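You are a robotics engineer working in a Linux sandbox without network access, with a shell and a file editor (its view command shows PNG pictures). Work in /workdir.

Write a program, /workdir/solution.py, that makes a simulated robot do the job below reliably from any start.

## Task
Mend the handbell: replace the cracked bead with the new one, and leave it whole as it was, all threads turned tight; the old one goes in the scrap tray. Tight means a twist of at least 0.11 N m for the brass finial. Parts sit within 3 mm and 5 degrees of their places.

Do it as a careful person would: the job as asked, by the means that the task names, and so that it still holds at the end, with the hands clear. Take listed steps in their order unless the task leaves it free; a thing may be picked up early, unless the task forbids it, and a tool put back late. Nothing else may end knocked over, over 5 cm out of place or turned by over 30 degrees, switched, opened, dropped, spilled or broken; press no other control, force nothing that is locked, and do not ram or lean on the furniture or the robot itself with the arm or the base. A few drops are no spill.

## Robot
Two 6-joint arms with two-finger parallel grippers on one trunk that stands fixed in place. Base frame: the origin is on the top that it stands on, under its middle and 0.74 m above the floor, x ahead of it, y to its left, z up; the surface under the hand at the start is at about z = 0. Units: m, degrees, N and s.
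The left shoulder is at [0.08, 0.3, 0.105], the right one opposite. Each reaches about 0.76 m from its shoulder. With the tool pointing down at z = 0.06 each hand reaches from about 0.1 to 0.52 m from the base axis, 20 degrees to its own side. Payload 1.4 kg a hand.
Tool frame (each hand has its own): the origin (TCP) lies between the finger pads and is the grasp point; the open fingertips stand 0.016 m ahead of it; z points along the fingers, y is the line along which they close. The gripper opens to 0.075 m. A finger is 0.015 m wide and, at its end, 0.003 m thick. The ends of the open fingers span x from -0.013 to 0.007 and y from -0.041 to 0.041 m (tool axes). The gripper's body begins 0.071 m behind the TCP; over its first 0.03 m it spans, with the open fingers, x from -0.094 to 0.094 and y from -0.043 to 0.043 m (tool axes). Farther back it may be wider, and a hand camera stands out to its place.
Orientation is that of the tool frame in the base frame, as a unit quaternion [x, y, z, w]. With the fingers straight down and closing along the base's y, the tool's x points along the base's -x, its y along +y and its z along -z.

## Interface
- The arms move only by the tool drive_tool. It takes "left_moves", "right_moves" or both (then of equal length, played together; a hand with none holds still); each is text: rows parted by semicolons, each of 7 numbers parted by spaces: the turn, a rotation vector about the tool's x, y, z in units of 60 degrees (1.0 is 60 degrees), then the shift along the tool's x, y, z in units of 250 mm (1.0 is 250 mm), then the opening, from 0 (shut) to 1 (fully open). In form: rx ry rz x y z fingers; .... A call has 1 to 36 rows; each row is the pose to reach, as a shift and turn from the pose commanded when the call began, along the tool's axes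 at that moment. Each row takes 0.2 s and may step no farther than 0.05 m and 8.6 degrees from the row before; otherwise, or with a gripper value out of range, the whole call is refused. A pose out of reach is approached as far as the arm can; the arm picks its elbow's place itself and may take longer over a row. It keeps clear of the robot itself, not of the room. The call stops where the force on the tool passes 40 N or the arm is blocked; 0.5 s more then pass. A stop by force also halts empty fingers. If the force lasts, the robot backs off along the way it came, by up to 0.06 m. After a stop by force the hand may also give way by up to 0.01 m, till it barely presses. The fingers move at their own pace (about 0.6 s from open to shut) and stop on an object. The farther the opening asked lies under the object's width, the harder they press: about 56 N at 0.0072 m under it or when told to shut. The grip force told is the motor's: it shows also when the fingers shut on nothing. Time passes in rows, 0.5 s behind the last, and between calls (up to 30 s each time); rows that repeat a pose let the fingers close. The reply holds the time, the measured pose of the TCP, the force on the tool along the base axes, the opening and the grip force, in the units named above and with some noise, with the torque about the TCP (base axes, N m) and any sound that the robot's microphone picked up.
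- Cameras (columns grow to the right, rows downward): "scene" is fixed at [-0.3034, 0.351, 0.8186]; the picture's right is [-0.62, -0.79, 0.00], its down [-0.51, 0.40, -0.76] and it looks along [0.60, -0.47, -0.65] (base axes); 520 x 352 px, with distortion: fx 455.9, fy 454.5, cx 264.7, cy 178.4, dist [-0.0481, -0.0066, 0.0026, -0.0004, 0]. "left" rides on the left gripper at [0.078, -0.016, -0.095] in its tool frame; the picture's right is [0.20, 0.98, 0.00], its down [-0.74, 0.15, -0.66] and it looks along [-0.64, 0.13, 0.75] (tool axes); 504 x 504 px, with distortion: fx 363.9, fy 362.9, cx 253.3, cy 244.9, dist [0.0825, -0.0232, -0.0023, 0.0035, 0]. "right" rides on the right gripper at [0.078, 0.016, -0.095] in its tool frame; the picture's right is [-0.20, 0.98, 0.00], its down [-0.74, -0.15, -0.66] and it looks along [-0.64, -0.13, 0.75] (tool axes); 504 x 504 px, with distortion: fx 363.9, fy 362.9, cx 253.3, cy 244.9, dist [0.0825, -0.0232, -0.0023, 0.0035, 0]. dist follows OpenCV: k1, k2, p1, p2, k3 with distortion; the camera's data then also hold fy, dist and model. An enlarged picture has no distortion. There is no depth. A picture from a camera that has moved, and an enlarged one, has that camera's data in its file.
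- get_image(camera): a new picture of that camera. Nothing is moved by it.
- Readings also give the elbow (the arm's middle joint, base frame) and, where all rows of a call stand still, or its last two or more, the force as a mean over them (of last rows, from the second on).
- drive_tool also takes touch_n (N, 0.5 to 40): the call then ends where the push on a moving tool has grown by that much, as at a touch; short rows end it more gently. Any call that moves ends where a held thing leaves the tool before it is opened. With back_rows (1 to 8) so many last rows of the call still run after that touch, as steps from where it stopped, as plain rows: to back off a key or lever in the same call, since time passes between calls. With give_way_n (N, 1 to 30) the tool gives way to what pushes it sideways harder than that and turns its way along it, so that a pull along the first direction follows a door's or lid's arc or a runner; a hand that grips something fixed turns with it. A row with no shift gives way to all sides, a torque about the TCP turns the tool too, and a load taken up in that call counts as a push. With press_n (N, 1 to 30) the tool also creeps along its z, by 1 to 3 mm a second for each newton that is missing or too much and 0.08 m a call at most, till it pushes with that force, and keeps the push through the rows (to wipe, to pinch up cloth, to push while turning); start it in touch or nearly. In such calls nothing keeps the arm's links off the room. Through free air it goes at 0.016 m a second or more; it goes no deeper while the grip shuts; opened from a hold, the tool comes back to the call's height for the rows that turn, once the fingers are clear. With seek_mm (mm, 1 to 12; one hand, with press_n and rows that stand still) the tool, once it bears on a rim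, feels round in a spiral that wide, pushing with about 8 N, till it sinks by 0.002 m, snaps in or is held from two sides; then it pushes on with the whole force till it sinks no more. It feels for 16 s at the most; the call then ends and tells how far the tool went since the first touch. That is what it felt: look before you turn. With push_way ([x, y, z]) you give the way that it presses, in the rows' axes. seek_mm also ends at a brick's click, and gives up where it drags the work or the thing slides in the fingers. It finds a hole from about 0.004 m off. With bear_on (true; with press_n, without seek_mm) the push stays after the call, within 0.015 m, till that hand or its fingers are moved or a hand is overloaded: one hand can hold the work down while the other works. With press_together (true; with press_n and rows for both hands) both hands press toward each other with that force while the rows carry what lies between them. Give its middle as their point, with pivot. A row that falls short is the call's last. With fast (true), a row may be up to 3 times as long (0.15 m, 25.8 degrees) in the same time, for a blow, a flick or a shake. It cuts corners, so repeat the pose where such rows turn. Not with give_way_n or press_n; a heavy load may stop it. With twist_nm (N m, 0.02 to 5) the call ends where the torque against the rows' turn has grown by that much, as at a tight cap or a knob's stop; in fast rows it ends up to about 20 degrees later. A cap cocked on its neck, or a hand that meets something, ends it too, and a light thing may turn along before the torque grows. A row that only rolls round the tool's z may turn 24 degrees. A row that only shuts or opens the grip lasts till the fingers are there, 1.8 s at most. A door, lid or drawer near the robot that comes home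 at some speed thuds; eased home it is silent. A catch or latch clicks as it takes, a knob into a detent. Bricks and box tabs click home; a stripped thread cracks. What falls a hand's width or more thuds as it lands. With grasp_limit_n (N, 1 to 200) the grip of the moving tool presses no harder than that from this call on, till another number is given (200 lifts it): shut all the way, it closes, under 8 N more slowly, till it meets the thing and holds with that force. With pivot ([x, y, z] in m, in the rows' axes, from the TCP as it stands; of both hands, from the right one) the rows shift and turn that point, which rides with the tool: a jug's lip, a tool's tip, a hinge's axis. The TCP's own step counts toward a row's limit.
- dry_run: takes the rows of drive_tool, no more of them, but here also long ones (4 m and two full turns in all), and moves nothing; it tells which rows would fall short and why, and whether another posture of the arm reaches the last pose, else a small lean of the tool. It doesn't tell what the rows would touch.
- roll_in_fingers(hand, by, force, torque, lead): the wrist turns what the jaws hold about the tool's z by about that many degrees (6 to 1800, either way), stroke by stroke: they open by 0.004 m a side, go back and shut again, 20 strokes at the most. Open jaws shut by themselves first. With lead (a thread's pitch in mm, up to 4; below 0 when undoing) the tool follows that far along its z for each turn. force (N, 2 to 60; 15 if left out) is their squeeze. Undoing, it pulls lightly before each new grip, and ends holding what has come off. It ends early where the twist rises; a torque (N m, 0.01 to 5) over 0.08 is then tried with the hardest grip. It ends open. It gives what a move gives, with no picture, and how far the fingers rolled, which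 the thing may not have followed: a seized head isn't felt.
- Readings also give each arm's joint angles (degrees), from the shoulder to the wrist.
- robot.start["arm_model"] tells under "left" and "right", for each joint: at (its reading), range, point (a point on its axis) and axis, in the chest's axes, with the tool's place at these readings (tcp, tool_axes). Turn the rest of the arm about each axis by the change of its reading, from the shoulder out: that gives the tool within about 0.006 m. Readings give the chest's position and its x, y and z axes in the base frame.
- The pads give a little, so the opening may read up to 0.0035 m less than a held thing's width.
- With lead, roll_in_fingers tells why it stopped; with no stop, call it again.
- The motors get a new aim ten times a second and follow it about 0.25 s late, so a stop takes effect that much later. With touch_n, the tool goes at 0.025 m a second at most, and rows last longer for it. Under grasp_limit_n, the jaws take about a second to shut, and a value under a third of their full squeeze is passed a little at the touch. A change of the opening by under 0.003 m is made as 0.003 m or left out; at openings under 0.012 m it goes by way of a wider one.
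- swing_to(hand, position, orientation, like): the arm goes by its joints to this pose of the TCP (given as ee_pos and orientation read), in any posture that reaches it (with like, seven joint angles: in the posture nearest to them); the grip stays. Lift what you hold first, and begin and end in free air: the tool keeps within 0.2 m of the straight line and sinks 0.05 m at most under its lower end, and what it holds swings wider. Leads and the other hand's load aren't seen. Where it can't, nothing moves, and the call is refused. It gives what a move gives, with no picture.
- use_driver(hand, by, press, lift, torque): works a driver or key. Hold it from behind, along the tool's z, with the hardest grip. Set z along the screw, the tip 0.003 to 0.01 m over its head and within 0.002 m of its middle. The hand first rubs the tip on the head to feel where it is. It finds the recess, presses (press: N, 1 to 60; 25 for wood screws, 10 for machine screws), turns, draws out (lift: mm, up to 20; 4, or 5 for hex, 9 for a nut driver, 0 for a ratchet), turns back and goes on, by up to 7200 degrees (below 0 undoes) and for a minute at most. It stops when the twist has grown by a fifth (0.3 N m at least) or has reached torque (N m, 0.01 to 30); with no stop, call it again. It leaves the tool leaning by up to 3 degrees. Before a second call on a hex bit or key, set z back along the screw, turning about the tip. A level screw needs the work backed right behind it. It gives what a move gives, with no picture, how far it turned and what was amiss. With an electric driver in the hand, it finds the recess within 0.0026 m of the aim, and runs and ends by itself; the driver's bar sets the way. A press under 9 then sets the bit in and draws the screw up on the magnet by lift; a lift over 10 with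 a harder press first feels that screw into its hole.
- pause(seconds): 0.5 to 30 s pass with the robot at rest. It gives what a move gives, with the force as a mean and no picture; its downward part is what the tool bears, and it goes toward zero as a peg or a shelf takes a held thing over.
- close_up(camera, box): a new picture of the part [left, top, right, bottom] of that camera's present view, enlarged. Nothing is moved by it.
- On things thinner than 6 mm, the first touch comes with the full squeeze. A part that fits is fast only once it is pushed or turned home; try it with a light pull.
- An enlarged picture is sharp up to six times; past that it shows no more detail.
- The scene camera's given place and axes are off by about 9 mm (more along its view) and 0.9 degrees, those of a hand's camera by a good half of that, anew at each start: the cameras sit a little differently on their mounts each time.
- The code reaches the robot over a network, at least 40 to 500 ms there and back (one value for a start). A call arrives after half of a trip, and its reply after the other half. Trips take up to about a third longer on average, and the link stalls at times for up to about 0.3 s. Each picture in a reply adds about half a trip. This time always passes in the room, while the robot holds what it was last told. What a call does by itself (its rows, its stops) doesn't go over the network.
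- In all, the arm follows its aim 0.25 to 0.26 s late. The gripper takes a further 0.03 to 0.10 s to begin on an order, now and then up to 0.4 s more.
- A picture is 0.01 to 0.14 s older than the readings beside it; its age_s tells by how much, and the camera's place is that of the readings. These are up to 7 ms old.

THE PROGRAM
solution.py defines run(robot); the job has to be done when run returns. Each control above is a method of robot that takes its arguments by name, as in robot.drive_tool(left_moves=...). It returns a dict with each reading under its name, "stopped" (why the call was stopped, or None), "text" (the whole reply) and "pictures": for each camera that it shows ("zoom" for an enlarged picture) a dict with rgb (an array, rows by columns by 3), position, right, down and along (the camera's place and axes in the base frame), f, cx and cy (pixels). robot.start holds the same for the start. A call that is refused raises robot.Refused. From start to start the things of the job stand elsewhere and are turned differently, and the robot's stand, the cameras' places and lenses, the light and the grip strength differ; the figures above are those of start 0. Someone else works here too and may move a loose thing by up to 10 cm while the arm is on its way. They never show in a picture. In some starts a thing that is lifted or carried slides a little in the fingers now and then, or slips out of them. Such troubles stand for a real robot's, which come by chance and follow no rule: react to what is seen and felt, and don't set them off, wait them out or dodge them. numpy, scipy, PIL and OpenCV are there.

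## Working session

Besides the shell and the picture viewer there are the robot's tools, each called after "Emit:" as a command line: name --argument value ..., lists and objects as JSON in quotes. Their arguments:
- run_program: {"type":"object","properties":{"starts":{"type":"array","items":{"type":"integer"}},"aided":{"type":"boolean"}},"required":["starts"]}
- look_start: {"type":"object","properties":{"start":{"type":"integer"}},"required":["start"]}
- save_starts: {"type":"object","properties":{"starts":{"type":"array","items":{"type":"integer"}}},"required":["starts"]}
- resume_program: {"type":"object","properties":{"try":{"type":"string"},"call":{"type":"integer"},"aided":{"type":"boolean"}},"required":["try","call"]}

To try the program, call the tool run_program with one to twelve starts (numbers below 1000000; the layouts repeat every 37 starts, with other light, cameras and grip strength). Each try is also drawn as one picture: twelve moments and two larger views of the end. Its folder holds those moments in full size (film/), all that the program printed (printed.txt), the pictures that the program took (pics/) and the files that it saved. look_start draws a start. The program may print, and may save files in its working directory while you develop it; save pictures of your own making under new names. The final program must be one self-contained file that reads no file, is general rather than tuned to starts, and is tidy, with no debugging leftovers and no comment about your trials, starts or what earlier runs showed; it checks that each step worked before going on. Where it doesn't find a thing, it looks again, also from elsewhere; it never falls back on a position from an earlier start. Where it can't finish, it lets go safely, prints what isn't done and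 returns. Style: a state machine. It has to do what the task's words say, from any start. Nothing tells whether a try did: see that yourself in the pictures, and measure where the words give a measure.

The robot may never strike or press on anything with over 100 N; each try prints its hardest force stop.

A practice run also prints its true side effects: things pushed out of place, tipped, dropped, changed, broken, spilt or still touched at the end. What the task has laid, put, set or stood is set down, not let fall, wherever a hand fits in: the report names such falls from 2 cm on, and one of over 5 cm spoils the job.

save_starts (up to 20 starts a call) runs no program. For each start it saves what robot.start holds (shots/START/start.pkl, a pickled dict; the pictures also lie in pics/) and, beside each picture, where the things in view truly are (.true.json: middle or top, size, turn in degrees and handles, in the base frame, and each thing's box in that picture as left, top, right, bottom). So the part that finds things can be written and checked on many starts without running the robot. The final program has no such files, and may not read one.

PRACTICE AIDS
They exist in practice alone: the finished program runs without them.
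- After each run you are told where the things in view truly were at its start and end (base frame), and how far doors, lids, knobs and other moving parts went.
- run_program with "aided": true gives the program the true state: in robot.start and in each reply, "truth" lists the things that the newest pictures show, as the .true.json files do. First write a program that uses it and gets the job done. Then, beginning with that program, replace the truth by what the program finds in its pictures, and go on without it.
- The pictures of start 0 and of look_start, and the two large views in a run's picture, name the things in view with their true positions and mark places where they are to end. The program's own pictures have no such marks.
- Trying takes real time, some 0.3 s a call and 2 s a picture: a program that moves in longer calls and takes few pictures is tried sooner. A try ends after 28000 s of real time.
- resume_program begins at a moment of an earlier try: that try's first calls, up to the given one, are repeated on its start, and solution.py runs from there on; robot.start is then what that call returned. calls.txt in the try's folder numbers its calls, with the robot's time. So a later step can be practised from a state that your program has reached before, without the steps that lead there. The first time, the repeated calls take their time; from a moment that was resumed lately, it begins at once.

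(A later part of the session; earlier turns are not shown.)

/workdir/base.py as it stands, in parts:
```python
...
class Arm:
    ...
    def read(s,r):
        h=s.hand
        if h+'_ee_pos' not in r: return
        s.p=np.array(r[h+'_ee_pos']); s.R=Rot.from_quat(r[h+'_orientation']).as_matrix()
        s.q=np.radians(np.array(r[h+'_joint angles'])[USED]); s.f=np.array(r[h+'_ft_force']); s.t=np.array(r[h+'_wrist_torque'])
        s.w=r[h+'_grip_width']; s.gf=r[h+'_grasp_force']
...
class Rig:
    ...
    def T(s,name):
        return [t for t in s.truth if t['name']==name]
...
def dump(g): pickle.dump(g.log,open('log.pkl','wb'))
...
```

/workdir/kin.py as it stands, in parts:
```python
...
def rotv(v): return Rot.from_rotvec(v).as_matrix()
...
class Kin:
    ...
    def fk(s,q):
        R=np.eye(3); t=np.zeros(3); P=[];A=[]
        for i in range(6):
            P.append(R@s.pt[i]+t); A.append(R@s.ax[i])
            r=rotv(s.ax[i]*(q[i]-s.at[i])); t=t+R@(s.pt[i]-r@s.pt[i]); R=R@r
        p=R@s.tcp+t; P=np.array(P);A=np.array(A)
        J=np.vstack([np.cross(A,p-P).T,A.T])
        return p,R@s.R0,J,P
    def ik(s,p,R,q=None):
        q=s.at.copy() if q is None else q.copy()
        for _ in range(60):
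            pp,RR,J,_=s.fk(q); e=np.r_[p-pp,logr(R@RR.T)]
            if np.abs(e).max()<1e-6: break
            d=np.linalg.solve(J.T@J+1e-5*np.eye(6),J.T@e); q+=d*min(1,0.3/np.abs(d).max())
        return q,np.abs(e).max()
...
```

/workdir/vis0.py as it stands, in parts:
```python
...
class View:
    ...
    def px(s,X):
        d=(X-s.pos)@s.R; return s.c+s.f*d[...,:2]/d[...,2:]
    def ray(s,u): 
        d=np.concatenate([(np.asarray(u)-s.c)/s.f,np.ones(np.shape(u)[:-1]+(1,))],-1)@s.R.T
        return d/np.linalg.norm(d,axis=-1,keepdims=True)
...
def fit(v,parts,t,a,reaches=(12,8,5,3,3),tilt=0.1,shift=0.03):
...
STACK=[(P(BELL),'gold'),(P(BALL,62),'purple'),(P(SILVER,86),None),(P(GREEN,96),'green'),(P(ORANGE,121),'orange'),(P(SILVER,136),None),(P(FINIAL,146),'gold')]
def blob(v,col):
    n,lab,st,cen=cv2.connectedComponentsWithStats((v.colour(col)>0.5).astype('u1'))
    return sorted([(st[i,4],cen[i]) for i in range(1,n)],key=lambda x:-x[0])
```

```bash
cd /workdir; cat > t4.py <<'E'
from kin import *
exec(open('vis0.py').read())
import pickle
D=[]
for s in (1,3,34,11,29):
    L=pickle.load(open(f'runs/011_start{s}/log.pkl','rb')); st=L[-1]['start']
    b=np.array([t for t in L[0]['truth'] if t['name']=='brass bell'][0]['centre'])*[1,1,0]
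    for l in L[:-1]:
        if l['tag']!='bell': continue
        v=View(l['pic']); g=b+0.108*Z; u=v.px(g); bl=[x for x in blob(v,'green') if x[0]>200]
        if not bl: continue
        c=min(bl,key=lambda x:np.linalg.norm(x[1]-u))[1]
        t=v.pos+v.ray(c)*np.linalg.norm(g-v.pos)-0.108*Z
        f=fit(v,STACK,t,Z,(20,15,12,8,5,3,3))
        if f is None or f['good']<150: print('bad',s,f and f['good']); continue
        D.append(dict(s=s,b=b,st=st,pos=v.pos,Rc=v.R,tb=f['t'],a=f['a'],cov=f['cov'],**{k:l[k] for k in ('hand','p','R','q','cp','cR','f','t')}))
pickle.dump(D,open('v/D.pkl','wb')); print(len(D))
E
python t4.py
cat > t5.py <<'E'
from kin import *
exec(open('vis0.py').read())
import pickle
np.set_printoptions(precision=2,suppress=True,linewidth=200)
D=pickle.load(open('v/D.pkl','rb'))
def grav(k,q):
    p,R,J,P=k.fk(q); A=J[3:].T
    ms=[(1.2,(P[1]+P[2])/2,2),(0.9,(P[2]+P[3])/2,3),(0.45,(P[3]+P[4])/2,4),(0.4,P[5],5),(0.7,p+R@[-0.04,0,-0.09],6)]
    return np.array([sum(np.cross(c-P[j],[0,0,-9.81*m])@A[j] for m,c,n in ms if n>j) for j in range(6)])
for key in sorted(set((d['s'],d['hand']) for d in D)):
    E=[d for d in D if (d['s'],d['hand'])==key]; k=Kin(E[0]['st'],key[1])
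    prev=None
    for d in E:
        d['qq']=k.ik(d['p'],d['R'],d['q'])[0]; d['g']=grav(k,d['q']); d['F']=k.fk(d['qq']); d['dir']=np.sign(d['q']-prev)*(np.abs(d['q']-prev)>0.02) if prev is not None else np.zeros(6); prev=d['q']
    def res(x,mode,raw=False):
        out=[]
        for d in E:
            dq=x[:6]+(mode>0)*x[12:18]*d['g']+(mode>1)*x[18:24]*d['dir']
            p1,R1,_,_=k.fk(d['qq']+dq); p0,R0=d['F'][:2]
            m=rotv(x[9:12]); tl=m@(R0.T@(d['tb']+0.1*d['a']-p0))+x[6:9]; al=m@(R0.T@d['a'])
            out.append(np.r_[(p1+R1@tl-d['b']-0.1*Z)*1000,np.degrees((R1@al)[:2])])
        out=np.array(out)
        if raw: return out
        return np.r_[(out/[0.6,0.6,0.6,0.4,0.4]).ravel(),x[:6]/0.05,x[6:9]/0.006,x[9:12]/0.01,x[12:18]/0.02,x[18:]/0.005]
    print(key,len(E),'raw',np.sqrt((res(np.zeros(24),0,1)**2).mean(0)))
    for mode in (0,1,2):
        r=least_squares(res,np.zeros(24),args=(mode,),loss='soft_l1',max_nfev=15); x=r.x
        print('  ',mode,np.sqrt((res(x,mode,1)**2).mean(0)),'dq',np.degrees(x[:6]),'dc',x[6:9]*1000,np.degrees(x[9:12]),*(('sag',np.degrees(x[13:18])) if mode else ()),*(('bl',np.degrees(x[18:])) if mode>1 else ()))
print(np.array([d['g'] for d in E]).mean(0),np.array([d['g'] for d in E]).std(0))
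# stiffness
X=[];Y=[]
for d in D:
    k=Kin(d['st'],d['hand']); qc=k.ik(d['cp'],d['cR'],d['q'])[0]; X.append(np.degrees(qc-d['qq'])); Y.append(d['F'][2].T@np.r_[d['f'],d['t']])
X=np.array(X);Y=np.array(Y); print(X.mean(0),X.std(0),Y.mean(0),Y.std(0),[np.corrcoef(X[:,j],Y[:,j])[0,1].round(2) for j in range(6)])
E
python t5.py
```

```text
148
(1, 'left') 14 raw [ 5.82 18.15 11.79  1.    1.59]
   0 [0.69 0.92 1.41 0.2  0.58] dq [-0.32  0.53 -0.27  1.68  1.48  1.08] dc [10.43 -0.46 -1.51] [-0.83 -0.91 -0.02]
   1 [0.74 0.87 1.12 0.66 0.61] dq [-0.59  0.    0.05  0.65  1.2   0.31] dc [10.85 -0.79 -0.01] [-0.28 -0.02 -0.27] sag [-0.05  0.1   0.06  0.04  0.  ]
   2 [1.21 1.14 0.84 0.75 0.6 ] dq [-0.62 -0.02  0.08  0.25  0.79  0.04] dc [11.24  0.39 -1.87] [-0.15  0.11 -0.03] sag [-0.03  0.15 -0.09  0.08  0.  ] bl [-0.08 -0.08  0.09  0.1   0.02 -0.16]
(3, 'left') 14 raw [ 3.17 11.79 11.02  3.37  1.51]
   0 [0.93 0.48 1.01 0.23 0.39] dq [ 1.34 -0.32  0.32 -2.19 -0.02 -2.26] dc [ 2.38  1.51 -2.64] [-0.46 -0.59  0.41]
   1 [1.06 0.5  0.48 0.25 0.41] dq [ 1.46 -1.42 -0.72 -2.25 -0.13 -2.55] dc [ 1.63  2.21 -2.13] [-0.55 -0.5   0.12] sag [ 0.11  0.27 -0.14  1.42 -0.  ]
   2 [0.91 0.47 0.47 0.41 0.37] dq [ 1.15 -0.82 -0.37 -1.69 -0.16 -1.6 ] dc [ 2.19  1.96 -0.81] [-0.27 -0.73  1.17] sag [ 0.07  0.04  0.14  0.09 -0.  ] bl [-0.09  0.02  0.06 -0.02 -0.16 -0.04]
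(3, 'right') 26 raw [3.48 9.   5.76 1.83 1.53]
   0 [1.09 1.16 1.21 0.71 0.53] dq [-0.65  0.76 -1.06  2.74  0.12  2.6 ] dc [-1.26  1.    6.67] [ 1.43 -1.35 -0.28]
   1 [1.55 1.52 0.66 0.96 0.62] dq [-0.49  0.39  0.01  1.14  0.11  0.71] dc [-3.79 -0.42  3.07] [ 0.68 -0.75  0.67] sag [-0.08  0.08  0.26 -0.48  0.  ]
   2 [0.99 0.84 0.71 0.69 0.52] dq [-0.62  1.19 -2.54  3.03  0.2   2.93] dc [-0.38  0.7   7.47] [ 1.27 -1.34 -0.65] sag [-0.1   0.21 -0.09 -0.03  0.  ] bl [-0.17 -0.01  0.03  0.03 -0.07 -0.14]
(11, 'left') 14 raw [5.19 7.63 6.12 1.43 0.55]
   0 [1.   1.05 0.6  0.43 0.4 ] dq [ 0.06  0.03 -0.43  0.21 -0.33 -1.45] dc [ 8.18  0.81 -7.99] [-0.62 -0.52  0.05]
   1 [0.85 0.79 0.63 0.43 0.4 ] dq [-0.03 -0.08 -0.49 -0.16 -0.12 -0.87] dc [ 8.7  -0.35 -6.43] [-0.41 -0.6   0.52] sag [ 0.02 -0.07  0.95 -0.04 -0.  ]
   2 [0.94 0.85 0.54 0.69 0.41] dq [ 0.15 -0.04 -0.07 -0.12  0.08 -0.32] dc [ 7.25  0.33 -7.82] [-0.36 -0.16  0.3 ] sag [-0.03 -0.02  0.15  0.02 -0.  ] bl [-0.15  0.06 -0.01 -0.11 -0.16 -0.08]
(11, 'right') 26 raw [ 8.81 16.06  4.36  0.96  0.33]
   0 [0.62 0.72 0.38 0.26 0.29] dq [-0.79 -0.17 -0.43  1.22 -0.03  0.87] dc [14.8   0.97 -4.1 ] [-0.02 -0.17  0.03]
   1 [0.66 0.73 0.42 0.27 0.28] dq [-0.95 -0.18 -0.16  1.24 -0.01  0.55] dc [14.51  2.04 -3.13] [-0.06 -0.22  0.41] sag [-0.03 -0.07  0.29  0.23 -0.  ]
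   2 [0.94 0.69 0.38 0.28 0.29] dq [-0.48 -0.17  0.03  0.49  0.03  0.36] dc [14.07  0.   -6.79] [-0.2  -0.11  0.35] sag [-0.01  0.03  0.15 -0.11 -0.  ] bl [-0.11 -0.05 -0.    0.12 -0.   -0.09]
(29, 'left') 14 raw [ 4.23  3.41 13.44  4.17  0.87]
   0 [0.62 0.81 1.29 0.32 0.47] dq [ 0.84  0.52 -0.8   0.06  2.29 -3.75] dc [ 6.33 -1.84 10.65] [-0.85 -0.4  -0.45]
   1 [0.56 0.62 0.58 0.35 0.36] dq [ 0.74  1.37 -3.18  0.52  2.52 -3.04] dc [ 6.39 -2.81 13.61] [-0.71 -0.88  0.31] sag [-0.09  0.24  0.89  0.75  0.  ]
   2 [0.51 0.78 0.7  0.4  0.38] dq [ 0.53  0.68 -0.57 -0.28  2.15 -1.85] dc [ 6.17 -1.73 12.74] [-0.88 -0.36  1.52] sag [-0.07 -0.04  0.6   0.16  0.  ] bl [-0.03 -0.1  -0.03  0.01 -0.09 -0.19]
(34, 'left') 14 raw [ 7.9  19.75 17.21  5.49  4.04]
   0 [1.58 2.95 0.88 0.4  0.38] dq [ 1.71 -0.54 -1.68 -2.59 -0.17 -1.32] dc [11.3  -6.88  3.49] [-1.08 -0.83  1.27]
   1 [1.23 0.83 0.44 0.25 0.42] dq [ 1.7  -2.51  0.75 -4.68 -0.42 -3.47] dc [ 6.76 -3.71 -0.97] [-0.18 -0.54  0.65] sag [ 0.13  0.07 -0.04  0.29 -0.  ]
   2 [1.54 3.44 1.16 0.21 0.34] dq [ 1.99 -0.24 -0.45 -1.93 -0.24 -1.49] dc [14.65 -5.62  2.24] [-1.36 -0.8   1.41] sag [ 0.04 -0.39 -0.08  0.07 -0.  ] bl [-0.19  0.19  0.24 -0.08  0.09  0.25]
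(34, 'right') 26 raw [4.82 7.14 3.26 1.27 1.57]
   0 [0.77 1.02 1.46 0.33 0.4 ] dq [-1.6   0.74 -1.    2.28 -1.07 -3.45] dc [-3.47 -6.85  5.15] [-0.11 -0.15 -0.06]
   1 [0.72 1.06 0.56 0.47 0.42] dq [-1.68  1.19 -3.02  2.75 -1.11 -3.86] dc [-3.77 -6.36  7.39] [-0.06 -0.57  0.29] sag [-0.16  0.28  0.43  1.48  0.  ]
   2 [0.63 0.86 0.44 0.45 0.45] dq [-1.68  1.19 -3.65  2.92 -1.1  -3.  ] dc [-3.85 -6.87  8.23] [-0.06 -0.66 -0.59] sag [-0.14  0.35  0.61  1.81  0.  ] bl [-0.17 -0.01  0.    0.02 -0.09 -0.18]
[0.   2.67 5.3  0.46 0.19 0.  ] [0.   1.05 0.23 0.22 0.24 0.  ]
[ 0.    0.12 -0.19  0.22 -0.    0.02] [0.19 0.24 0.29 0.54 0.49 0.55] [0.02 0.14 0.36 0.25 0.02 0.01] [0.39 0.57 1.45 0.97 0.13 0.14] [np.float64(-0.0), np.float64(0.3), np.float64(-0.37), np.float64(0.54), np.float64(0.09), np.float64(-0.65)]
```

```bash
cd /workdir; ls; cat kin.py base.py
```

```text
base.py
e1.py
e2.py
e3.py
e4.py
e5.py
e6.py
help0.py
kin.py
mont.py
pics
rect.py
runs
shots
solution.py
start0
survey.py
t1.py
t2.py
t3.py
t4.py
t5.py
v
vis0.py
import numpy as np
from scipy.spatial.transform import Rotation as Rot
def rotv(v): return Rot.from_rotvec(v).as_matrix()
def logr(R): return Rot.from_matrix(R).as_rotvec()
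USED=[0,1,3,4,5,6]
class Kin:
    def __init__(s,start,hand):
        m=start['arm_model'][hand]
        c=np.array(start['chest position'])
        s.at=np.radians(np.array(m['at'])[USED]); s.lim=np.radians(np.array(m['range'])[USED])
        s.pt=np.array(m['point'])[USED]+c
        ax=np.array(m['axis'])[USED]; s.ax=ax/np.linalg.norm(ax,axis=1)[:,None]
        s.tcp=np.array(m['tcp'])+c; s.R0=Rot.from_matrix(np.array(m['tool_axes']).T).as_matrix()
    def fk(s,q):
        R=np.eye(3); t=np.zeros(3); P=[];A=[]
        for i in range(6):
            P.append(R@s.pt[i]+t); A.append(R@s.ax[i])
            r=rotv(s.ax[i]*(q[i]-s.at[i])); t=t+R@(s.pt[i]-r@s.pt[i]); R=R@r
        p=R@s.tcp+t; P=np.array(P);A=np.array(A)
        J=np.vstack([np.cross(A,p-P).T,A.T])
        return p,R@s.R0,J,P
    def ik(s,p,R,q=None):
        q=s.at.copy() if q is None else q.copy()
        for _ in range(60):
            pp,RR,J,_=s.fk(q); e=np.r_[p-pp,logr(R@RR.T)]
            if np.abs(e).max()<1e-6: break
            d=np.linalg.solve(J.T@J+1e-5*np.eye(6),J.T@e); q+=d*min(1,0.3/np.abs(d).max())
        return q,np.abs(e).max()
def tool(az,pitch,roll=0):
    D=np.diag([-1.,1,-1])
    return rotv([0,0,np.radians(az)])@rotv([0,-np.radians(pitch),0])@D@rotv([0,0,np.radians(roll)])
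import pickle
class Arm:
    def __init__(s,rig,hand):
        s.rig=rig; s.hand=hand; s.kin=Kin(rig.robot.start,hand); s.grip=1.0
        s.read(rig.robot.start); s.cp=s.p.copy(); s.cR=s.R.copy()
    def read(s,r):
        h=s.hand
        if h+'_ee_pos' not in r: return
        s.p=np.array(r[h+'_ee_pos']); s.R=Rot.from_quat(r[h+'_orientation']).as_matrix()
        s.q=np.radians(np.array(r[h+'_joint angles'])[USED]); s.f=np.array(r[h+'_ft_force']); s.t=np.array(r[h+'_wrist_torque'])
        s.w=r[h+'_grip_width']; s.gf=r[h+'_grasp_force']
    def rows(s,poses):
        return ';'.join(' '.join('%.5f'%v for v in [*(logr(s.cR.T@R)/np.radians(60)),*(s.cR.T@(p-s.cp)/0.25),g]) for p,R,g in poses)
    def path(s,poses,**kw):
        r=s.rig.call('drive_tool',**{s.hand+'_moves':s.rows(poses)},**kw)
        s.cp,s.cR,s.grip=poses[-1]
        return r
    def go(s,p,R=None,grip=None,step=0.03,turn=7,hold=0,**kw):
        p=np.array(p,float); R=s.cR if R is None else R; g=s.grip if grip is None else grip
        v=logr(R@s.cR.T); n=int(max(1,np.ceil(np.linalg.norm(p-s.cp)/step),np.ceil(np.degrees(np.linalg.norm(v))/turn)))
        poses=[(s.cp+(p-s.cp)*k/n,rotv(v*k/n)@s.cR,g) for k in range(1,n+1)]+[(p,R,g)]*hold
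        for i in range(0,len(poses),36): r=s.path(poses[i:i+36],**kw)
        return r
    def settle(s,p,R=None,n=2):
        for _ in range(n):
            s.go(s.cp+(p-s.p),None if R is None else R@s.R.T@s.cR)
class Rig:
    def __init__(s,robot):
        s.robot=robot; s.L=Arm(s,'left'); s.R=Arm(s,'right'); s.log=[]; s.n=0; s.truth=robot.start.get('truth')
    def call(s,name,**kw):
        r=getattr(s.robot,name)(**kw); s.n+=1
        s.L.read(r); s.R.read(r)
        if r.get('truth'): s.truth=r['truth']
        ex={k:v for k,v in r.items() if not k.startswith(('left_','right_','chest','time_s','text','pictures','truth','taken')) and v is not None and 'joints allow' not in k}
        if ex and name not in('close_up',): print('  [%d %s]'%(s.n,name),ex)
        return r
    def T(s,name):
        return [t for t in s.truth if t['name']==name]
def proj(p,X):
    d=np.array(X)-p['position']; z=d@p['along']
    return np.array([p['cx']+p['f']*(d@p['right'])/z,p['cy']+p['f']*(d@p['down'])/z])
np.set_printoptions(precision=4,suppress=True,linewidth=200)
CAM={'right':(np.array([0.078,0.016,-0.095]),np.array([[-0.2,0.98,0],[-0.74,-0.15,-0.66],[-0.64,-0.13,0.75]])),'left':(np.array([0.078,-0.016,-0.095]),np.array([[0.2,0.98,0],[-0.74,0.15,-0.66],[-0.64,0.13,0.75]]))}
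def zoom_at(g,A,X,size,tag=''):
    c,M=CAM[A.hand]; d=M@(A.R.T@(np.array(X)-A.p)-c); p=g.robot.start['pictures'][A.hand]
    u=np.array([p['cx'],p['cy']])+p['f']*d[:2]/d[2]; h=max(42,min(252,p['f']*size/d[2]/2))
    u=np.clip(u,h,504-h)
    r=g.call('close_up',camera=A.hand,box=[int(u[0]-h),int(u[1]-h),int(u[0]+h),int(u[1]+h)])
    g.log.append(dict(tag=tag,hand=A.hand,pic=r['pictures']['zoom'],p=A.p,R=A.R,q=A.q,w=A.w,truth=g.truth)); return r
def full(g,A,tag=''):
    r=g.call('get_image',camera=A.hand)
    g.log.append(dict(tag=tag,hand=A.hand,pic=r['pictures'][A.hand],p=A.p,R=A.R,q=A.q,w=A.w,truth=g.truth)); return r
def dump(g): pickle.dump(g.log,open('log.pkl','wb'))
def azim(A,X):
    d=np.array(X)[:2]-A.kin.pt[0,:2]; return np.degrees(np.arctan2(d[1],d[0])),np.r_[d/np.linalg.norm(d),0]
```

```bash
cd /workdir; cat vis0.py help0.py; ls runs | tail -20
```

```text
import cv2
from scipy.optimize import least_squares
Z=np.array([0,0,1.])
def unit(v): return np.asarray(v,float)/np.linalg.norm(v)
class View:
    def __init__(s,pic):
        rgb=np.ascontiguousarray(pic['rgb']); s.f,s.c=pic['f'],np.array([pic['cx'],pic['cy']],float)
        if 'dist' in pic:
            K=np.array([[s.f,0,s.c[0]],[0,pic['fy'],s.c[1]],[0,0,1]]); K2=K.copy(); K2[1,1]=s.f
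            mx,my=cv2.initUndistortRectifyMap(K,np.array(pic['dist'],float),None,K2,rgb.shape[1::-1],cv2.CV_32FC1)
            rgb=cv2.remap(rgb,mx,my,cv2.INTER_CUBIC)
        s.raw=rgb; s.pos=np.array(pic['position']); s.R=Rot.from_matrix(np.array([pic['right'],pic['down'],pic['along']]).T).as_matrix()
        im=rgb.astype('f4')+1; lum=im.mean(2); sat=(im.max(2)-im.min(2))/im.max(2)
        grey=im[(sat<0.25)&(lum>50)&(lum<245)]
        if len(grey)>500: m=np.median(grey/grey.mean(1,keepdims=True),0); im=im/m.astype('f4')
        s.im=im; s.h,s.w=lum.shape; s.maps={}
    def px(s,X):
        d=(X-s.pos)@s.R; return s.c+s.f*d[...,:2]/d[...,2:]
    def ray(s,u): 
        d=np.concatenate([(np.asarray(u)-s.c)/s.f,np.ones(np.shape(u)[:-1]+(1,))],-1)@s.R.T
        return d/np.linalg.norm(d,axis=-1,keepdims=True)
    def colour(s,name):
        if name not in s.maps:
            hsv=cv2.cvtColor(cv2.GaussianBlur(s.im,(0,0),0.7),cv2.COLOR_RGB2HSV); h,tol,sat=HUES[name]
            dh=np.abs((hsv[...,0]-h+180)%360-180)
            s.maps[name]=(np.clip((tol-dh)/4+0.5,0,1)*np.clip((hsv[...,1]-sat)/0.16+0.5,0,1)*np.clip((hsv[...,2]-15)/10,0,1)).astype('f4')
        return s.maps[name]
HUES={'gold':(43,12,0.36),'orange':(21,12,0.45),'green':(135,35,0.3),'purple':(272,28,0.25),'red':(0,11,0.4)}
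def frame(a):
    u=unit(np.cross(a,[0.3,1,0.01] if abs(a[1])<0.8 else [1,0,0.])); return np.array([u,np.cross(a,u),a]).T
def contour(prof,t,a,C,step):
    """outline points, tangents and outward normals of a turned shape"""
    d=C-t; zc=d@a; e1=d-zc*a; rc=np.linalg.norm(e1); e1=e1/rc; e2=np.cross(a,e1)
    seg=np.diff(prof,axis=0); ln=np.linalg.norm(seg,axis=1); nr,nz=seg[:,1]/ln,-seg[:,0]/ln
    with np.errstate(all='ignore'): cs=(prof[:-1,0]*nr-nz*(zc-prof[:-1,1]))/(nr*rc+1e-12)
    out=[]
    for k in range(len(seg)):
        if abs(cs[k])<1:
            n=int(ln[k]/step+0.7); w=(np.arange(n)+.5)/max(n,1)
            for sg in (1,-1):
                ph=sg*np.arccos(cs[k])
                out+=[(*(prof[k]+x*seg[k]),ph,seg[k,0],0,seg[k,1],nr[k],nz[k]) for x in w]
        if k and seg[k-1,0]*seg[k,1]-seg[k-1,1]*seg[k,0]>0:
            lo,hi=np.sort(np.arccos(np.clip(cs[k-1:k+1],-1,1))); n=int((hi-lo)*prof[k,0]/step+0.6)
            for x in (np.arange(n)+.5)/max(n,1):
                for sg in (1,-1): out.append((*prof[k],sg*(lo+x*(hi-lo)),0,1,0,nr[k]+nr[k-1],nz[k]+nz[k-1]))
    o=np.array(out); er=np.cos(o[:,2:3])*e1+np.sin(o[:,2:3])*e2; et=np.cross(a,er)
    X=t+o[:,0:1]*er+o[:,1:2]*a; T=o[:,3:4]*er+o[:,4:5]*et+o[:,5:6]*a; N=o[:,6:7]*er+o[:,7:8]*a
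    M=np.cross(T,X-C); M/=np.linalg.norm(M,axis=1)[:,None]; M*=np.sign((M*N).sum(1))[:,None]
    return X,M,o[:,:2]
def silhouette(v,prof,t,a,mask=None):
    mask=np.zeros((v.h,v.w),'u1') if mask is None else mask
    F=frame(a); ph=np.linspace(0,2*np.pi,40,endpoint=False); ring=np.outer(np.cos(ph),F[:,0])+np.outer(np.sin(ph),F[:,1])
    U=np.clip(v.px(t+prof[:,0,None,None]*ring+prof[:,1,None,None]*a),-5000,5000)
    for k in range(len(prof)-1):
        cv2.fillConvexPoly(mask,cv2.convexHull(np.round(U[k:k+2].reshape(-1,2)*8).astype('i4')),1,shift=3)
    return mask
def samp(im,U):
    V=U.reshape(len(U),-1,2).astype("f4")
    return cv2.remap(im,V,None,cv2.INTER_LINEAR,borderMode=cv2.BORDER_REPLICATE).reshape(U.shape[:-1]+im.shape[2:])
def edges(v,parts,t,a,reach,step=0.0015):
    mask=np.zeros((v.h,v.w),'u1')
    for prof,col in parts: silhouette(v,prof,t,a,mask)
    res=[]
    for i,(prof,col) in enumerate(parts):
        if col is None: continue
        X,M,rz=contour(prof,t,a,v.pos,step); U=v.px(X); n=v.px(X+1e-4*M)-U; n/=np.linalg.norm(n,axis=1)[:,None]
        ok=(samp(mask,U+2*n)==0)&(U>3).all(1)&(U<[v.w-4,v.h-4]).all(1)
        if not ok.any(): continue
        X,M,U,n,rz=X[ok],M[ok],U[ok],n[ok],rz[ok]
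        s=np.arange(-reach-4,reach+4.01,0.5); P=U[:,None]+s[None,:,None]*n[:,None]
        p=samp(v.colour(col),P); cs=np.cumsum(p,1)
        sc=(2*cs[:,8:-8]-cs[:,:-16]-cs[:,16:])/8
        k=np.argmax(sc-0.15*(s[8:-8]/reach)**2,1); j=np.arange(len(k)); good=sc[j,k]>0.5; off=s[8:-8][k]+.25
        s2=np.arange(-3,3.01,0.5); c=samp(v.im,U[:,None]+(off[:,None]+s2)[...,None]*n[:,None])
        ci,co=c[:,:2].mean(1),c[:,-2:].mean(1); dc=ci-co; dc=dc-0.7*dc.mean(1,keepdims=True)
        w=((c-co[:,None])*dc[:,None]).sum(2)/(((ci-co)*dc).sum(1)[:,None]+1e-6)
        off=off+np.clip(w,0,1).sum(1)*0.5-3.25
        res.append((X[good],n[good],(U+off[:,None]*n)[good],np.full(good.sum(),i),rz[good],M[good]))
    return [np.concatenate(x) for x in zip(*res)]
def fit(v,parts,t,a,reaches=(12,8,5,3,3),tilt=0.1,shift=0.03):
    t0,a0=t.copy(),a.copy()
    for reach in reaches:
        X,n,U,idx,rz,M=edges(v,parts,t,a,reach)
        if len(X)<8: return None
        F=frame(a); Y=X-t; x=np.zeros(5)
        def r(x): return ((v.px(t+x[:3]+Y+np.cross(F[:,:2]@x[3:],Y))-U)*n).sum(1)
        for it in range(6):
            e=r(x); J=np.array([(r(x+1e-5*d)-e)/1e-5 for d in np.eye(5)]).T
            w=1/(1+(e/(max(0.5,reach*0.5*0.6**it)))**2)**2*0.3
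            pw=np.array([shift]*3+[tilt]*2)**-2.; pe=np.r_[t-t0,np.cross(a0,a)@F[:,:2]]+x
            H=J.T@(w[:,None]*J)+np.diag(pw); x-=np.linalg.solve(H,J.T@(w*e)+pw*pe)
        t=t+x[:3]; a=unit(a+np.cross(F[:,:2]@x[3:],a)); e=r(x)
    return dict(t=t,a=a,e=e,U=U,idx=idx,rz=rz,X=X,n=n,M=M,cov=np.linalg.inv(H),good=(np.abs(e)<1).sum())
def draw(v,parts,t,a,U=None,sc=1):
    im=cv2.resize(np.ascontiguousarray(v.raw[...,::-1]),None,fx=sc,fy=sc,interpolation=cv2.INTER_CUBIC)
    for prof,col in parts:
        for u in v.px(contour(prof,t,a,v.pos,0.001)[0]): cv2.circle(im,tuple(np.round((u+.5)*sc-.5).astype(int).tolist()),0,(255,255,0),-1)
    if U is not None:
        for u in U: cv2.circle(im,tuple(np.round((u+.5)*sc-.5).astype(int).tolist()),0,(0,0,255),-1)
    return im
def P(pts,z=0): return (np.array(pts,float)+[0,z])/1000
def sym(half,h): return [(0,0)]+half+[(r,h-z) for r,z in half[::-1] if z<h/2-1e-6]+[(0,h)]
BELL=[(0,0),(37.6,0),(34.7,4.1),(29.5,12.7),(25.1,23.6),(22.4,38),(20.3,49.5),(15.3,56.6),(8.7,59.9),(8.7,62),(0,62)]
BALL=sym([(6.7,0),(9.3,2),(11,4),(12.3,6),(13.3,9),(13.6,12)],24)
SILVER=sym([(7,0),(9.8,2.5)],10)
GREEN=sym([(6.8,0),(8.5,4),(9.4,8),(9.7,12.5)],25)
ORANGE=sym([(6.6,0),(9.9,2),(11.7,4.5),(12,7.5)],15)
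FINIAL=[(0,0),(7,0),(7,2.6),(12.2,7.4),(12.2,16.8),(9.9,20.7),(5,23.7),(0,24)]
STACK=[(P(BELL),'gold'),(P(BALL,62),'purple'),(P(SILVER,86),None),(P(GREEN,96),'green'),(P(ORANGE,121),'orange'),(P(SILVER,136),None),(P(FINIAL,146),'gold')]
def blob(v,col):
    n,lab,st,cen=cv2.connectedComponentsWithStats((v.colour(col)>0.5).astype('u1'))
    return sorted([(st[i,4],cen[i]) for i in range(1,n)],key=lambda x:-x[0])
def tip_px(v,X0,y):
    up=unit(np.cross(y,X0-v.pos)); res=0.0001; n=140
    if v.px(X0+0.001*up)[1]>v.px(X0)[1]: up=-up
    b,a=np.meshgrid(np.arange(n,-n,-1)*res,np.arange(-n,n)*res,indexing='ij')
    U=v.px(X0+a[...,None]*y+b[...,None]*up); g=samp(v.im.mean(2),U)
    dark=np.percentile(g[-30:],15); bg=np.percentile(g[:n],50)
    m=(g<dark+0.4*(bg-dark)).astype('u1'); m=cv2.morphologyEx(m,cv2.MORPH_OPEN,np.ones((5,5),'u1'))
    k,lab,st,c=cv2.connectedComponentsWithStats(m)
    i=np.bincount(lab[-1],minlength=k)[1:].argmax()+1; top=st[i,1]
    if top<6: return None
    return U[top,int(np.where(lab[top+12]==i)[0].mean())]
def calib(g,A):
    g.call('pause',seconds=0.5)
    r=g.call('close_up',camera=A.hand,box=[100,60,420,380]); v=View(r['pictures']['zoom']); p,R,w=A.p,A.R,A.w
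    g.log.append(dict(tag='tips',hand=A.hand,pic=r['pictures']['zoom'],p=A.p,R=A.R,q=A.q,w=A.w,truth=g.truth))
    r=[v.ray(tip_px(v,p+R@[0.006,sg*(w/2+0.001),0.0155],R[:,1]))@R for sg in (-1,1)]
    l=np.linalg.lstsq(np.c_[-r[0],r[1]],[0,w+0.0024,0],rcond=None)[0]
    c=(v.pos-p)@R; m=c+(r[0]*l[0]+r[1]*l[1])/2; A.dc=np.array([0.006,0,0.0155])-m
    print(A.hand,'cam',c,'dc',A.dc,r[1]*l[1]-r[0]*l[0])
def see(g,A,tag=''):
    v=View(full(g,A,tag)['pictures'][A.hand]); v.pos=v.pos+A.R@A.dc; return v
def findbell(g,A,b,a=Z,parts=STACK,first=True):
    v=see(g,A,'bell')
    if first:
        u=v.px(b+0.108*a); bl=[x for x in blob(v,'green') if x[0]>200]; c=min(bl,key=lambda x:np.linalg.norm(x[1]-u))[1]
        b=v.pos+v.ray(c)*np.linalg.norm(b+0.108*a-v.pos)-0.108*a
    f=fit(v,parts,b,a,(20,15,12,8,5,3,3)); print('bell',A.hand,f['t'],f['a'],f['good']); return f['t'],f['a']
def align(a): 
    return rotv(np.cross(Z,a))
def tr(g,*names):
    print('   ',' | '.join('%s %s yaw %s tilt %s'%(t['name'],t['centre'],t['yaw'],t['tilt']) for n in names for t in g.T(n)))
002_start1
004_start11
005_start3
006_start11
007_start1
007_start11
007_start34
008_start22
009_start1
010_start22
011_start1
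011_start11
011_start29
011_start3
011_start34
011_start36
```

```bash
cd /workdir; cat e5.py; echo ------; cat e6.py; echo -----; cat t5.py; cat e4.py; cat runs/009_start1/printed.txt | head -120
```

```text
def run(robot):
    g=Rig(robot); A=g.R; B=g.L
    A.go([0.3,-0.3,0.16],tool(0,0)); A.go([0.28,-0.28,0.12],tool(0,0),grip=0.58,hold=3)
    B.go([0.33,0.28,0.2],tool(-5,35)); B.go([0.24,0.1,0.24],tool(-50,45,0)); B.go([0.27,-0.0,0.24],tool(-80,62,0),hold=3)
    full(g,B); zoom_at(g,B,A.p+0.1*Z,0.32,'side')
    A.go(A.cp,tool(0,0,90),hold=3); zoom_at(g,B,A.p+0.1*Z,0.32,'side')
    A.go(A.cp,tool(0,0,-90),hold=3); zoom_at(g,B,A.p+0.1*Z,0.32,'side')
    A.go(A.cp,tool(0,0,0),hold=3);
    A.go([0.26,-0.24,0.2],rotv([np.radians(80),0,0])@tool(0,0,0),hold=3); zoom_at(g,B,A.p-0.06*A.R[:,2],0.25,'front')
    A.go(A.cp,grip=1,hold=4); zoom_at(g,B,A.p-0.06*A.R[:,2],0.25,'front')
    dump(g)
------
def hull(w):
    pts=[(x,s*(w/2+y),z) for s in (-1,1) for x,y,z in [(0,0,0.016),(0.006,0.01,-0.025),(-0.04,0.01,-0.03),(-0.094,0.02,-0.06),(0.006,0.025,-0.065),(-0.04,0.025,-0.065),(-0.02,0,-0.01)]]
    pts+=[(x,0,-0.07) for x in (-0.094,-0.06,-0.03,0)]+[(0.09,0,-0.095),(0.09,0,-0.12),(0.04,0,-0.11),(-0.14,0,-0.16),(-0.07,0,-0.12)]
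    return np.array(pts)
def run(robot):
    g=Rig(robot); rng=np.random.default_rng(1)
    b=np.array(g.T('brass bell')[0]['centre'])*[1,1,0]; lx=min(t['centre'][0] for t in g.T('leaflet'))-0.11
    for A,n,sg in ((g.R,26,-1),(g.L,14,1)):
        az,e=azim(A,b)
        A.go([0.27,sg*0.28,0.16],tool(0,0),hold=2); calib(g,A)
        c,M=CAM[A.hand]; done=0
        def ok(p,R):
            q,err=A.kin.ik(p,R,A.q)
            if err>1e-4 or (q<A.kin.lim[:,0]+0.05).any() or (q>A.kin.lim[:,1]-0.05).any(): return False
            H=p+hull(0.075)@R.T; d=np.hypot(*(H-b)[:,:2].T)
            if H[:,2].min()<0.05 or ((d<0.06)&(H[:,2]<0.205)).any() or (H[:,0]>lx+0.4*H[:,2]).any() or (np.hypot(*H[:,:2].T)<0.11).any(): return False
            return (np.hypot(*(H-A.kin.pt[0])[:,:2].T)>0.1).all()
        A.go([0.27,sg*0.25,0.2],tool(-sg*15,25))
        for it in range(40000):
            R=tool(az+rng.uniform(-50,50),rng.uniform(5,50)); ray=R@(M.T@unit([rng.uniform(-0.2,0.2),rng.uniform(-0.35,-0.05),1]))
            p=b+0.09*Z-ray*rng.uniform(0.17,0.32)-R@c
            H=p+hull(0.075)@R.T
            if H[:,2].min()<0.05: continue
            v=logr(R@A.cR.T)
            if not all(ok(A.cp+(p-A.cp)*k/6,rotv(v*k/6)@A.cR) for k in (6,3,1,2,4,5)): continue
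            A.go(p,R,hold=3); g.call('pause',seconds=0.5); full(g,A,'bell'); g.log[-1].update(cp=A.cp,cR=A.cR,f=A.f,t=A.t); done+=1
            if done==n: break
        print(done,it)
        A.go(A.cp*[1,1,0]+[0,0,0.24],tool(az,35)); A.go([0.27,sg*0.3,0.22],tool(0,30))
    g.log.append(dict(tag='start',start={k:v for k,v in robot.start.items() if k!='pictures'}))
    dump(g)
-----
from kin import *
exec(open('vis0.py').read())
import pickle
np.set_printoptions(precision=2,suppress=True,linewidth=200)
D=pickle.load(open('v/D.pkl','rb'))
def grav(k,q):
    p,R,J,P=k.fk(q); A=J[3:].T
    ms=[(1.2,(P[1]+P[2])/2,2),(0.9,(P[2]+P[3])/2,3),(0.45,(P[3]+P[4])/2,4),(0.4,P[5],5),(0.7,p+R@[-0.04,0,-0.09],6)]
    return np.array([sum(np.cross(c-P[j],[0,0,-9.81*m])@A[j] for m,c,n in ms if n>j) for j in range(6)])
for key in sorted(set((d['s'],d['hand']) for d in D)):
    E=[d for d in D if (d['s'],d['hand'])==key]; k=Kin(E[0]['st'],key[1])
    prev=None
    for d in E:
        d['qq']=k.ik(d['p'],d['R'],d['q'])[0]; d['g']=grav(k,d['q']); d['F']=k.fk(d['qq']); d['dir']=np.sign(d['q']-prev)*(np.abs(d['q']-prev)>0.02) if prev is not None else np.zeros(6); prev=d['q']
    def res(x,mode,raw=False):
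        out=[]
        for d in E:
            dq=x[:6]+(mode>0)*x[12:18]*d['g']+(mode>1)*x[18:24]*d['dir']
            p1,R1,_,_=k.fk(d['qq']+dq); p0,R0=d['F'][:2]
            m=rotv(x[9:12]); tl=m@(R0.T@(d['tb']+0.1*d['a']-p0))+x[6:9]; al=m@(R0.T@d['a'])
            out.append(np.r_[(p1+R1@tl-d['b']-0.1*Z)*1000,np.degrees((R1@al)[:2])])
        out=np.array(out)
        if raw: return out
        return np.r_[(out/[0.6,0.6,0.6,0.4,0.4]).ravel(),x[:6]/0.05,x[6:9]/0.006,x[9:12]/0.01,x[12:18]/0.02,x[18:]/0.005]
    print(key,len(E),'raw',np.sqrt((res(np.zeros(24),0,1)**2).mean(0)))
    for mode in (0,1,2):
        r=least_squares(res,np.zeros(24),args=(mode,),loss='soft_l1',max_nfev=15); x=r.x
        print('  ',mode,np.sqrt((res(x,mode,1)**2).mean(0)),'dq',np.degrees(x[:6]),'dc',x[6:9]*1000,np.degrees(x[9:12]),*(('sag',np.degrees(x[13:18])) if mode else ()),*(('bl',np.degrees(x[18:])) if mode>1 else ()))
print(np.array([d['g'] for d in E]).mean(0),np.array([d['g'] for d in E]).std(0))
# stiffness
X=[];Y=[]
for d in D:
    k=Kin(d['st'],d['hand']); qc=k.ik(d['cp'],d['cR'],d['q'])[0]; X.append(np.degrees(qc-d['qq'])); Y.append(d['F'][2].T@np.r_[d['f'],d['t']])
X=np.array(X);Y=np.array(Y); print(X.mean(0),X.std(0),Y.mean(0),Y.std(0),[np.corrcoef(X[:,j],Y[:,j])[0,1].round(2) for j in range(6)])
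def run(robot):
    g=Rig(robot); A=g.R; B=g.L
    b=np.array(g.T('brass bell')[0]['centre'])*[1,1,0]; az,e=azim(A,b)
    A.go([0.26,-0.28,0.16],tool(0,0),hold=2); calib(g,A)
    A.go(b-0.06*e+0.16*Z,tool(az,3),hold=2); g.call('pause',seconds=0.5)
    t,a=findbell(g,A,b)
    R=align(a)@tool(az,0)
    A.go(t+0.162*a-0.03*e,R); A.go(t+0.162*a,R,grip=0.6); A.settle(t+0.162*a,R); g.call('pause',seconds=0.5)
    t,a=findbell(g,A,t,a,first=False); print('finial in tool',A.R.T@(t+0.158*a-A.p),A.R.T@a,np.degrees(A.q))
    A.settle(t+0.162*a,R)
    A.go(A.cp,grip=0,hold=6,grasp_limit_n=20); print(A.w,A.gf,A.f,A.t); tr(g,'brass bell','brass finial')
    full(g,A); tr(g,'brass bell','brass finial')
    for k in range(3):
        A.go(A.cp,A.cR@rotv([0,0,-0.25])); print(A.w,A.gf,A.f,A.t); tr(g,'brass bell','brass finial')
    full(g,A); tr(g,'brass bell','brass finial')
    A.go(A.cp+0.005*a,hold=2); print(A.w,A.gf,A.f,A.t); full(g,A); tr(g,'brass bell','brass finial')
    dump(g)
right cam [ 0.0788  0.0177 -0.0939] dc [-0.0023 -0.0014  0.0073] [-0.0005  0.0774 -0.0004]
bell right [ 0.2562 -0.1322 -0.003 ] [ 0.0367 -0.0259  0.999 ] 271
bell right [ 0.2549 -0.1324 -0.0018] [ 0.0338 -0.0325  0.9989] 191
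finial in tool [ 0.0024 -0.0003  0.0032] [ 0.0085 -0.0033 -1.    ] [37.7  8.2 88.2 84.5 87.5 -1.2]
0.0234 16.0 [-4.6 -3.4  0.7] [-0.07  0.   -0.01]
    brass bell [0.26, -0.139, 0.077] yaw -117.0 tilt 0 | brass finial [0.26, -0.139, 0.158] yaw -117.0 tilt 0
    brass bell [0.26, -0.139, 0.077] yaw -117.0 tilt 0 | brass finial [0.261, -0.139, 0.158] yaw -117.0 tilt 0
0.0234 15.8 [ 1.8  0.  -0.2] [-0.02 -0.08 -0.07]
    brass bell [0.261, -0.141, 0.077] yaw -104.0 tilt 0 | brass finial [0.261, -0.141, 0.158] yaw -104.0 tilt 0
0.0234 15.9 [3.6 2.4 3.3] [ 0.01 -0.03 -0.04]
    brass bell [0.261, -0.141, 0.077] yaw -90.0 tilt 0 | brass finial [0.261, -0.141, 0.158] yaw -90.0 tilt 0
0.0234 16.4 [3.3 3.6 0.9] [ 0.01 -0.08 -0.07]
    brass bell [0.26, -0.141, 0.077] yaw -76.0 tilt 0 | brass finial [0.26, -0.141, 0.158] yaw -76.0 tilt 0
    brass bell [0.26, -0.141, 0.077] yaw -75.0 tilt 0 | brass finial [0.26, -0.141, 0.158] yaw -75.0 tilt 0
0.0234 15.9 [-3.3 -3.5 -7.7] [-0.03 -0.02 -0.06]
    brass bell [0.262, -0.137, 0.081] yaw -75.0 tilt 1 | brass finial [0.262, -0.138, 0.162] yaw -75.0 tilt 1
```

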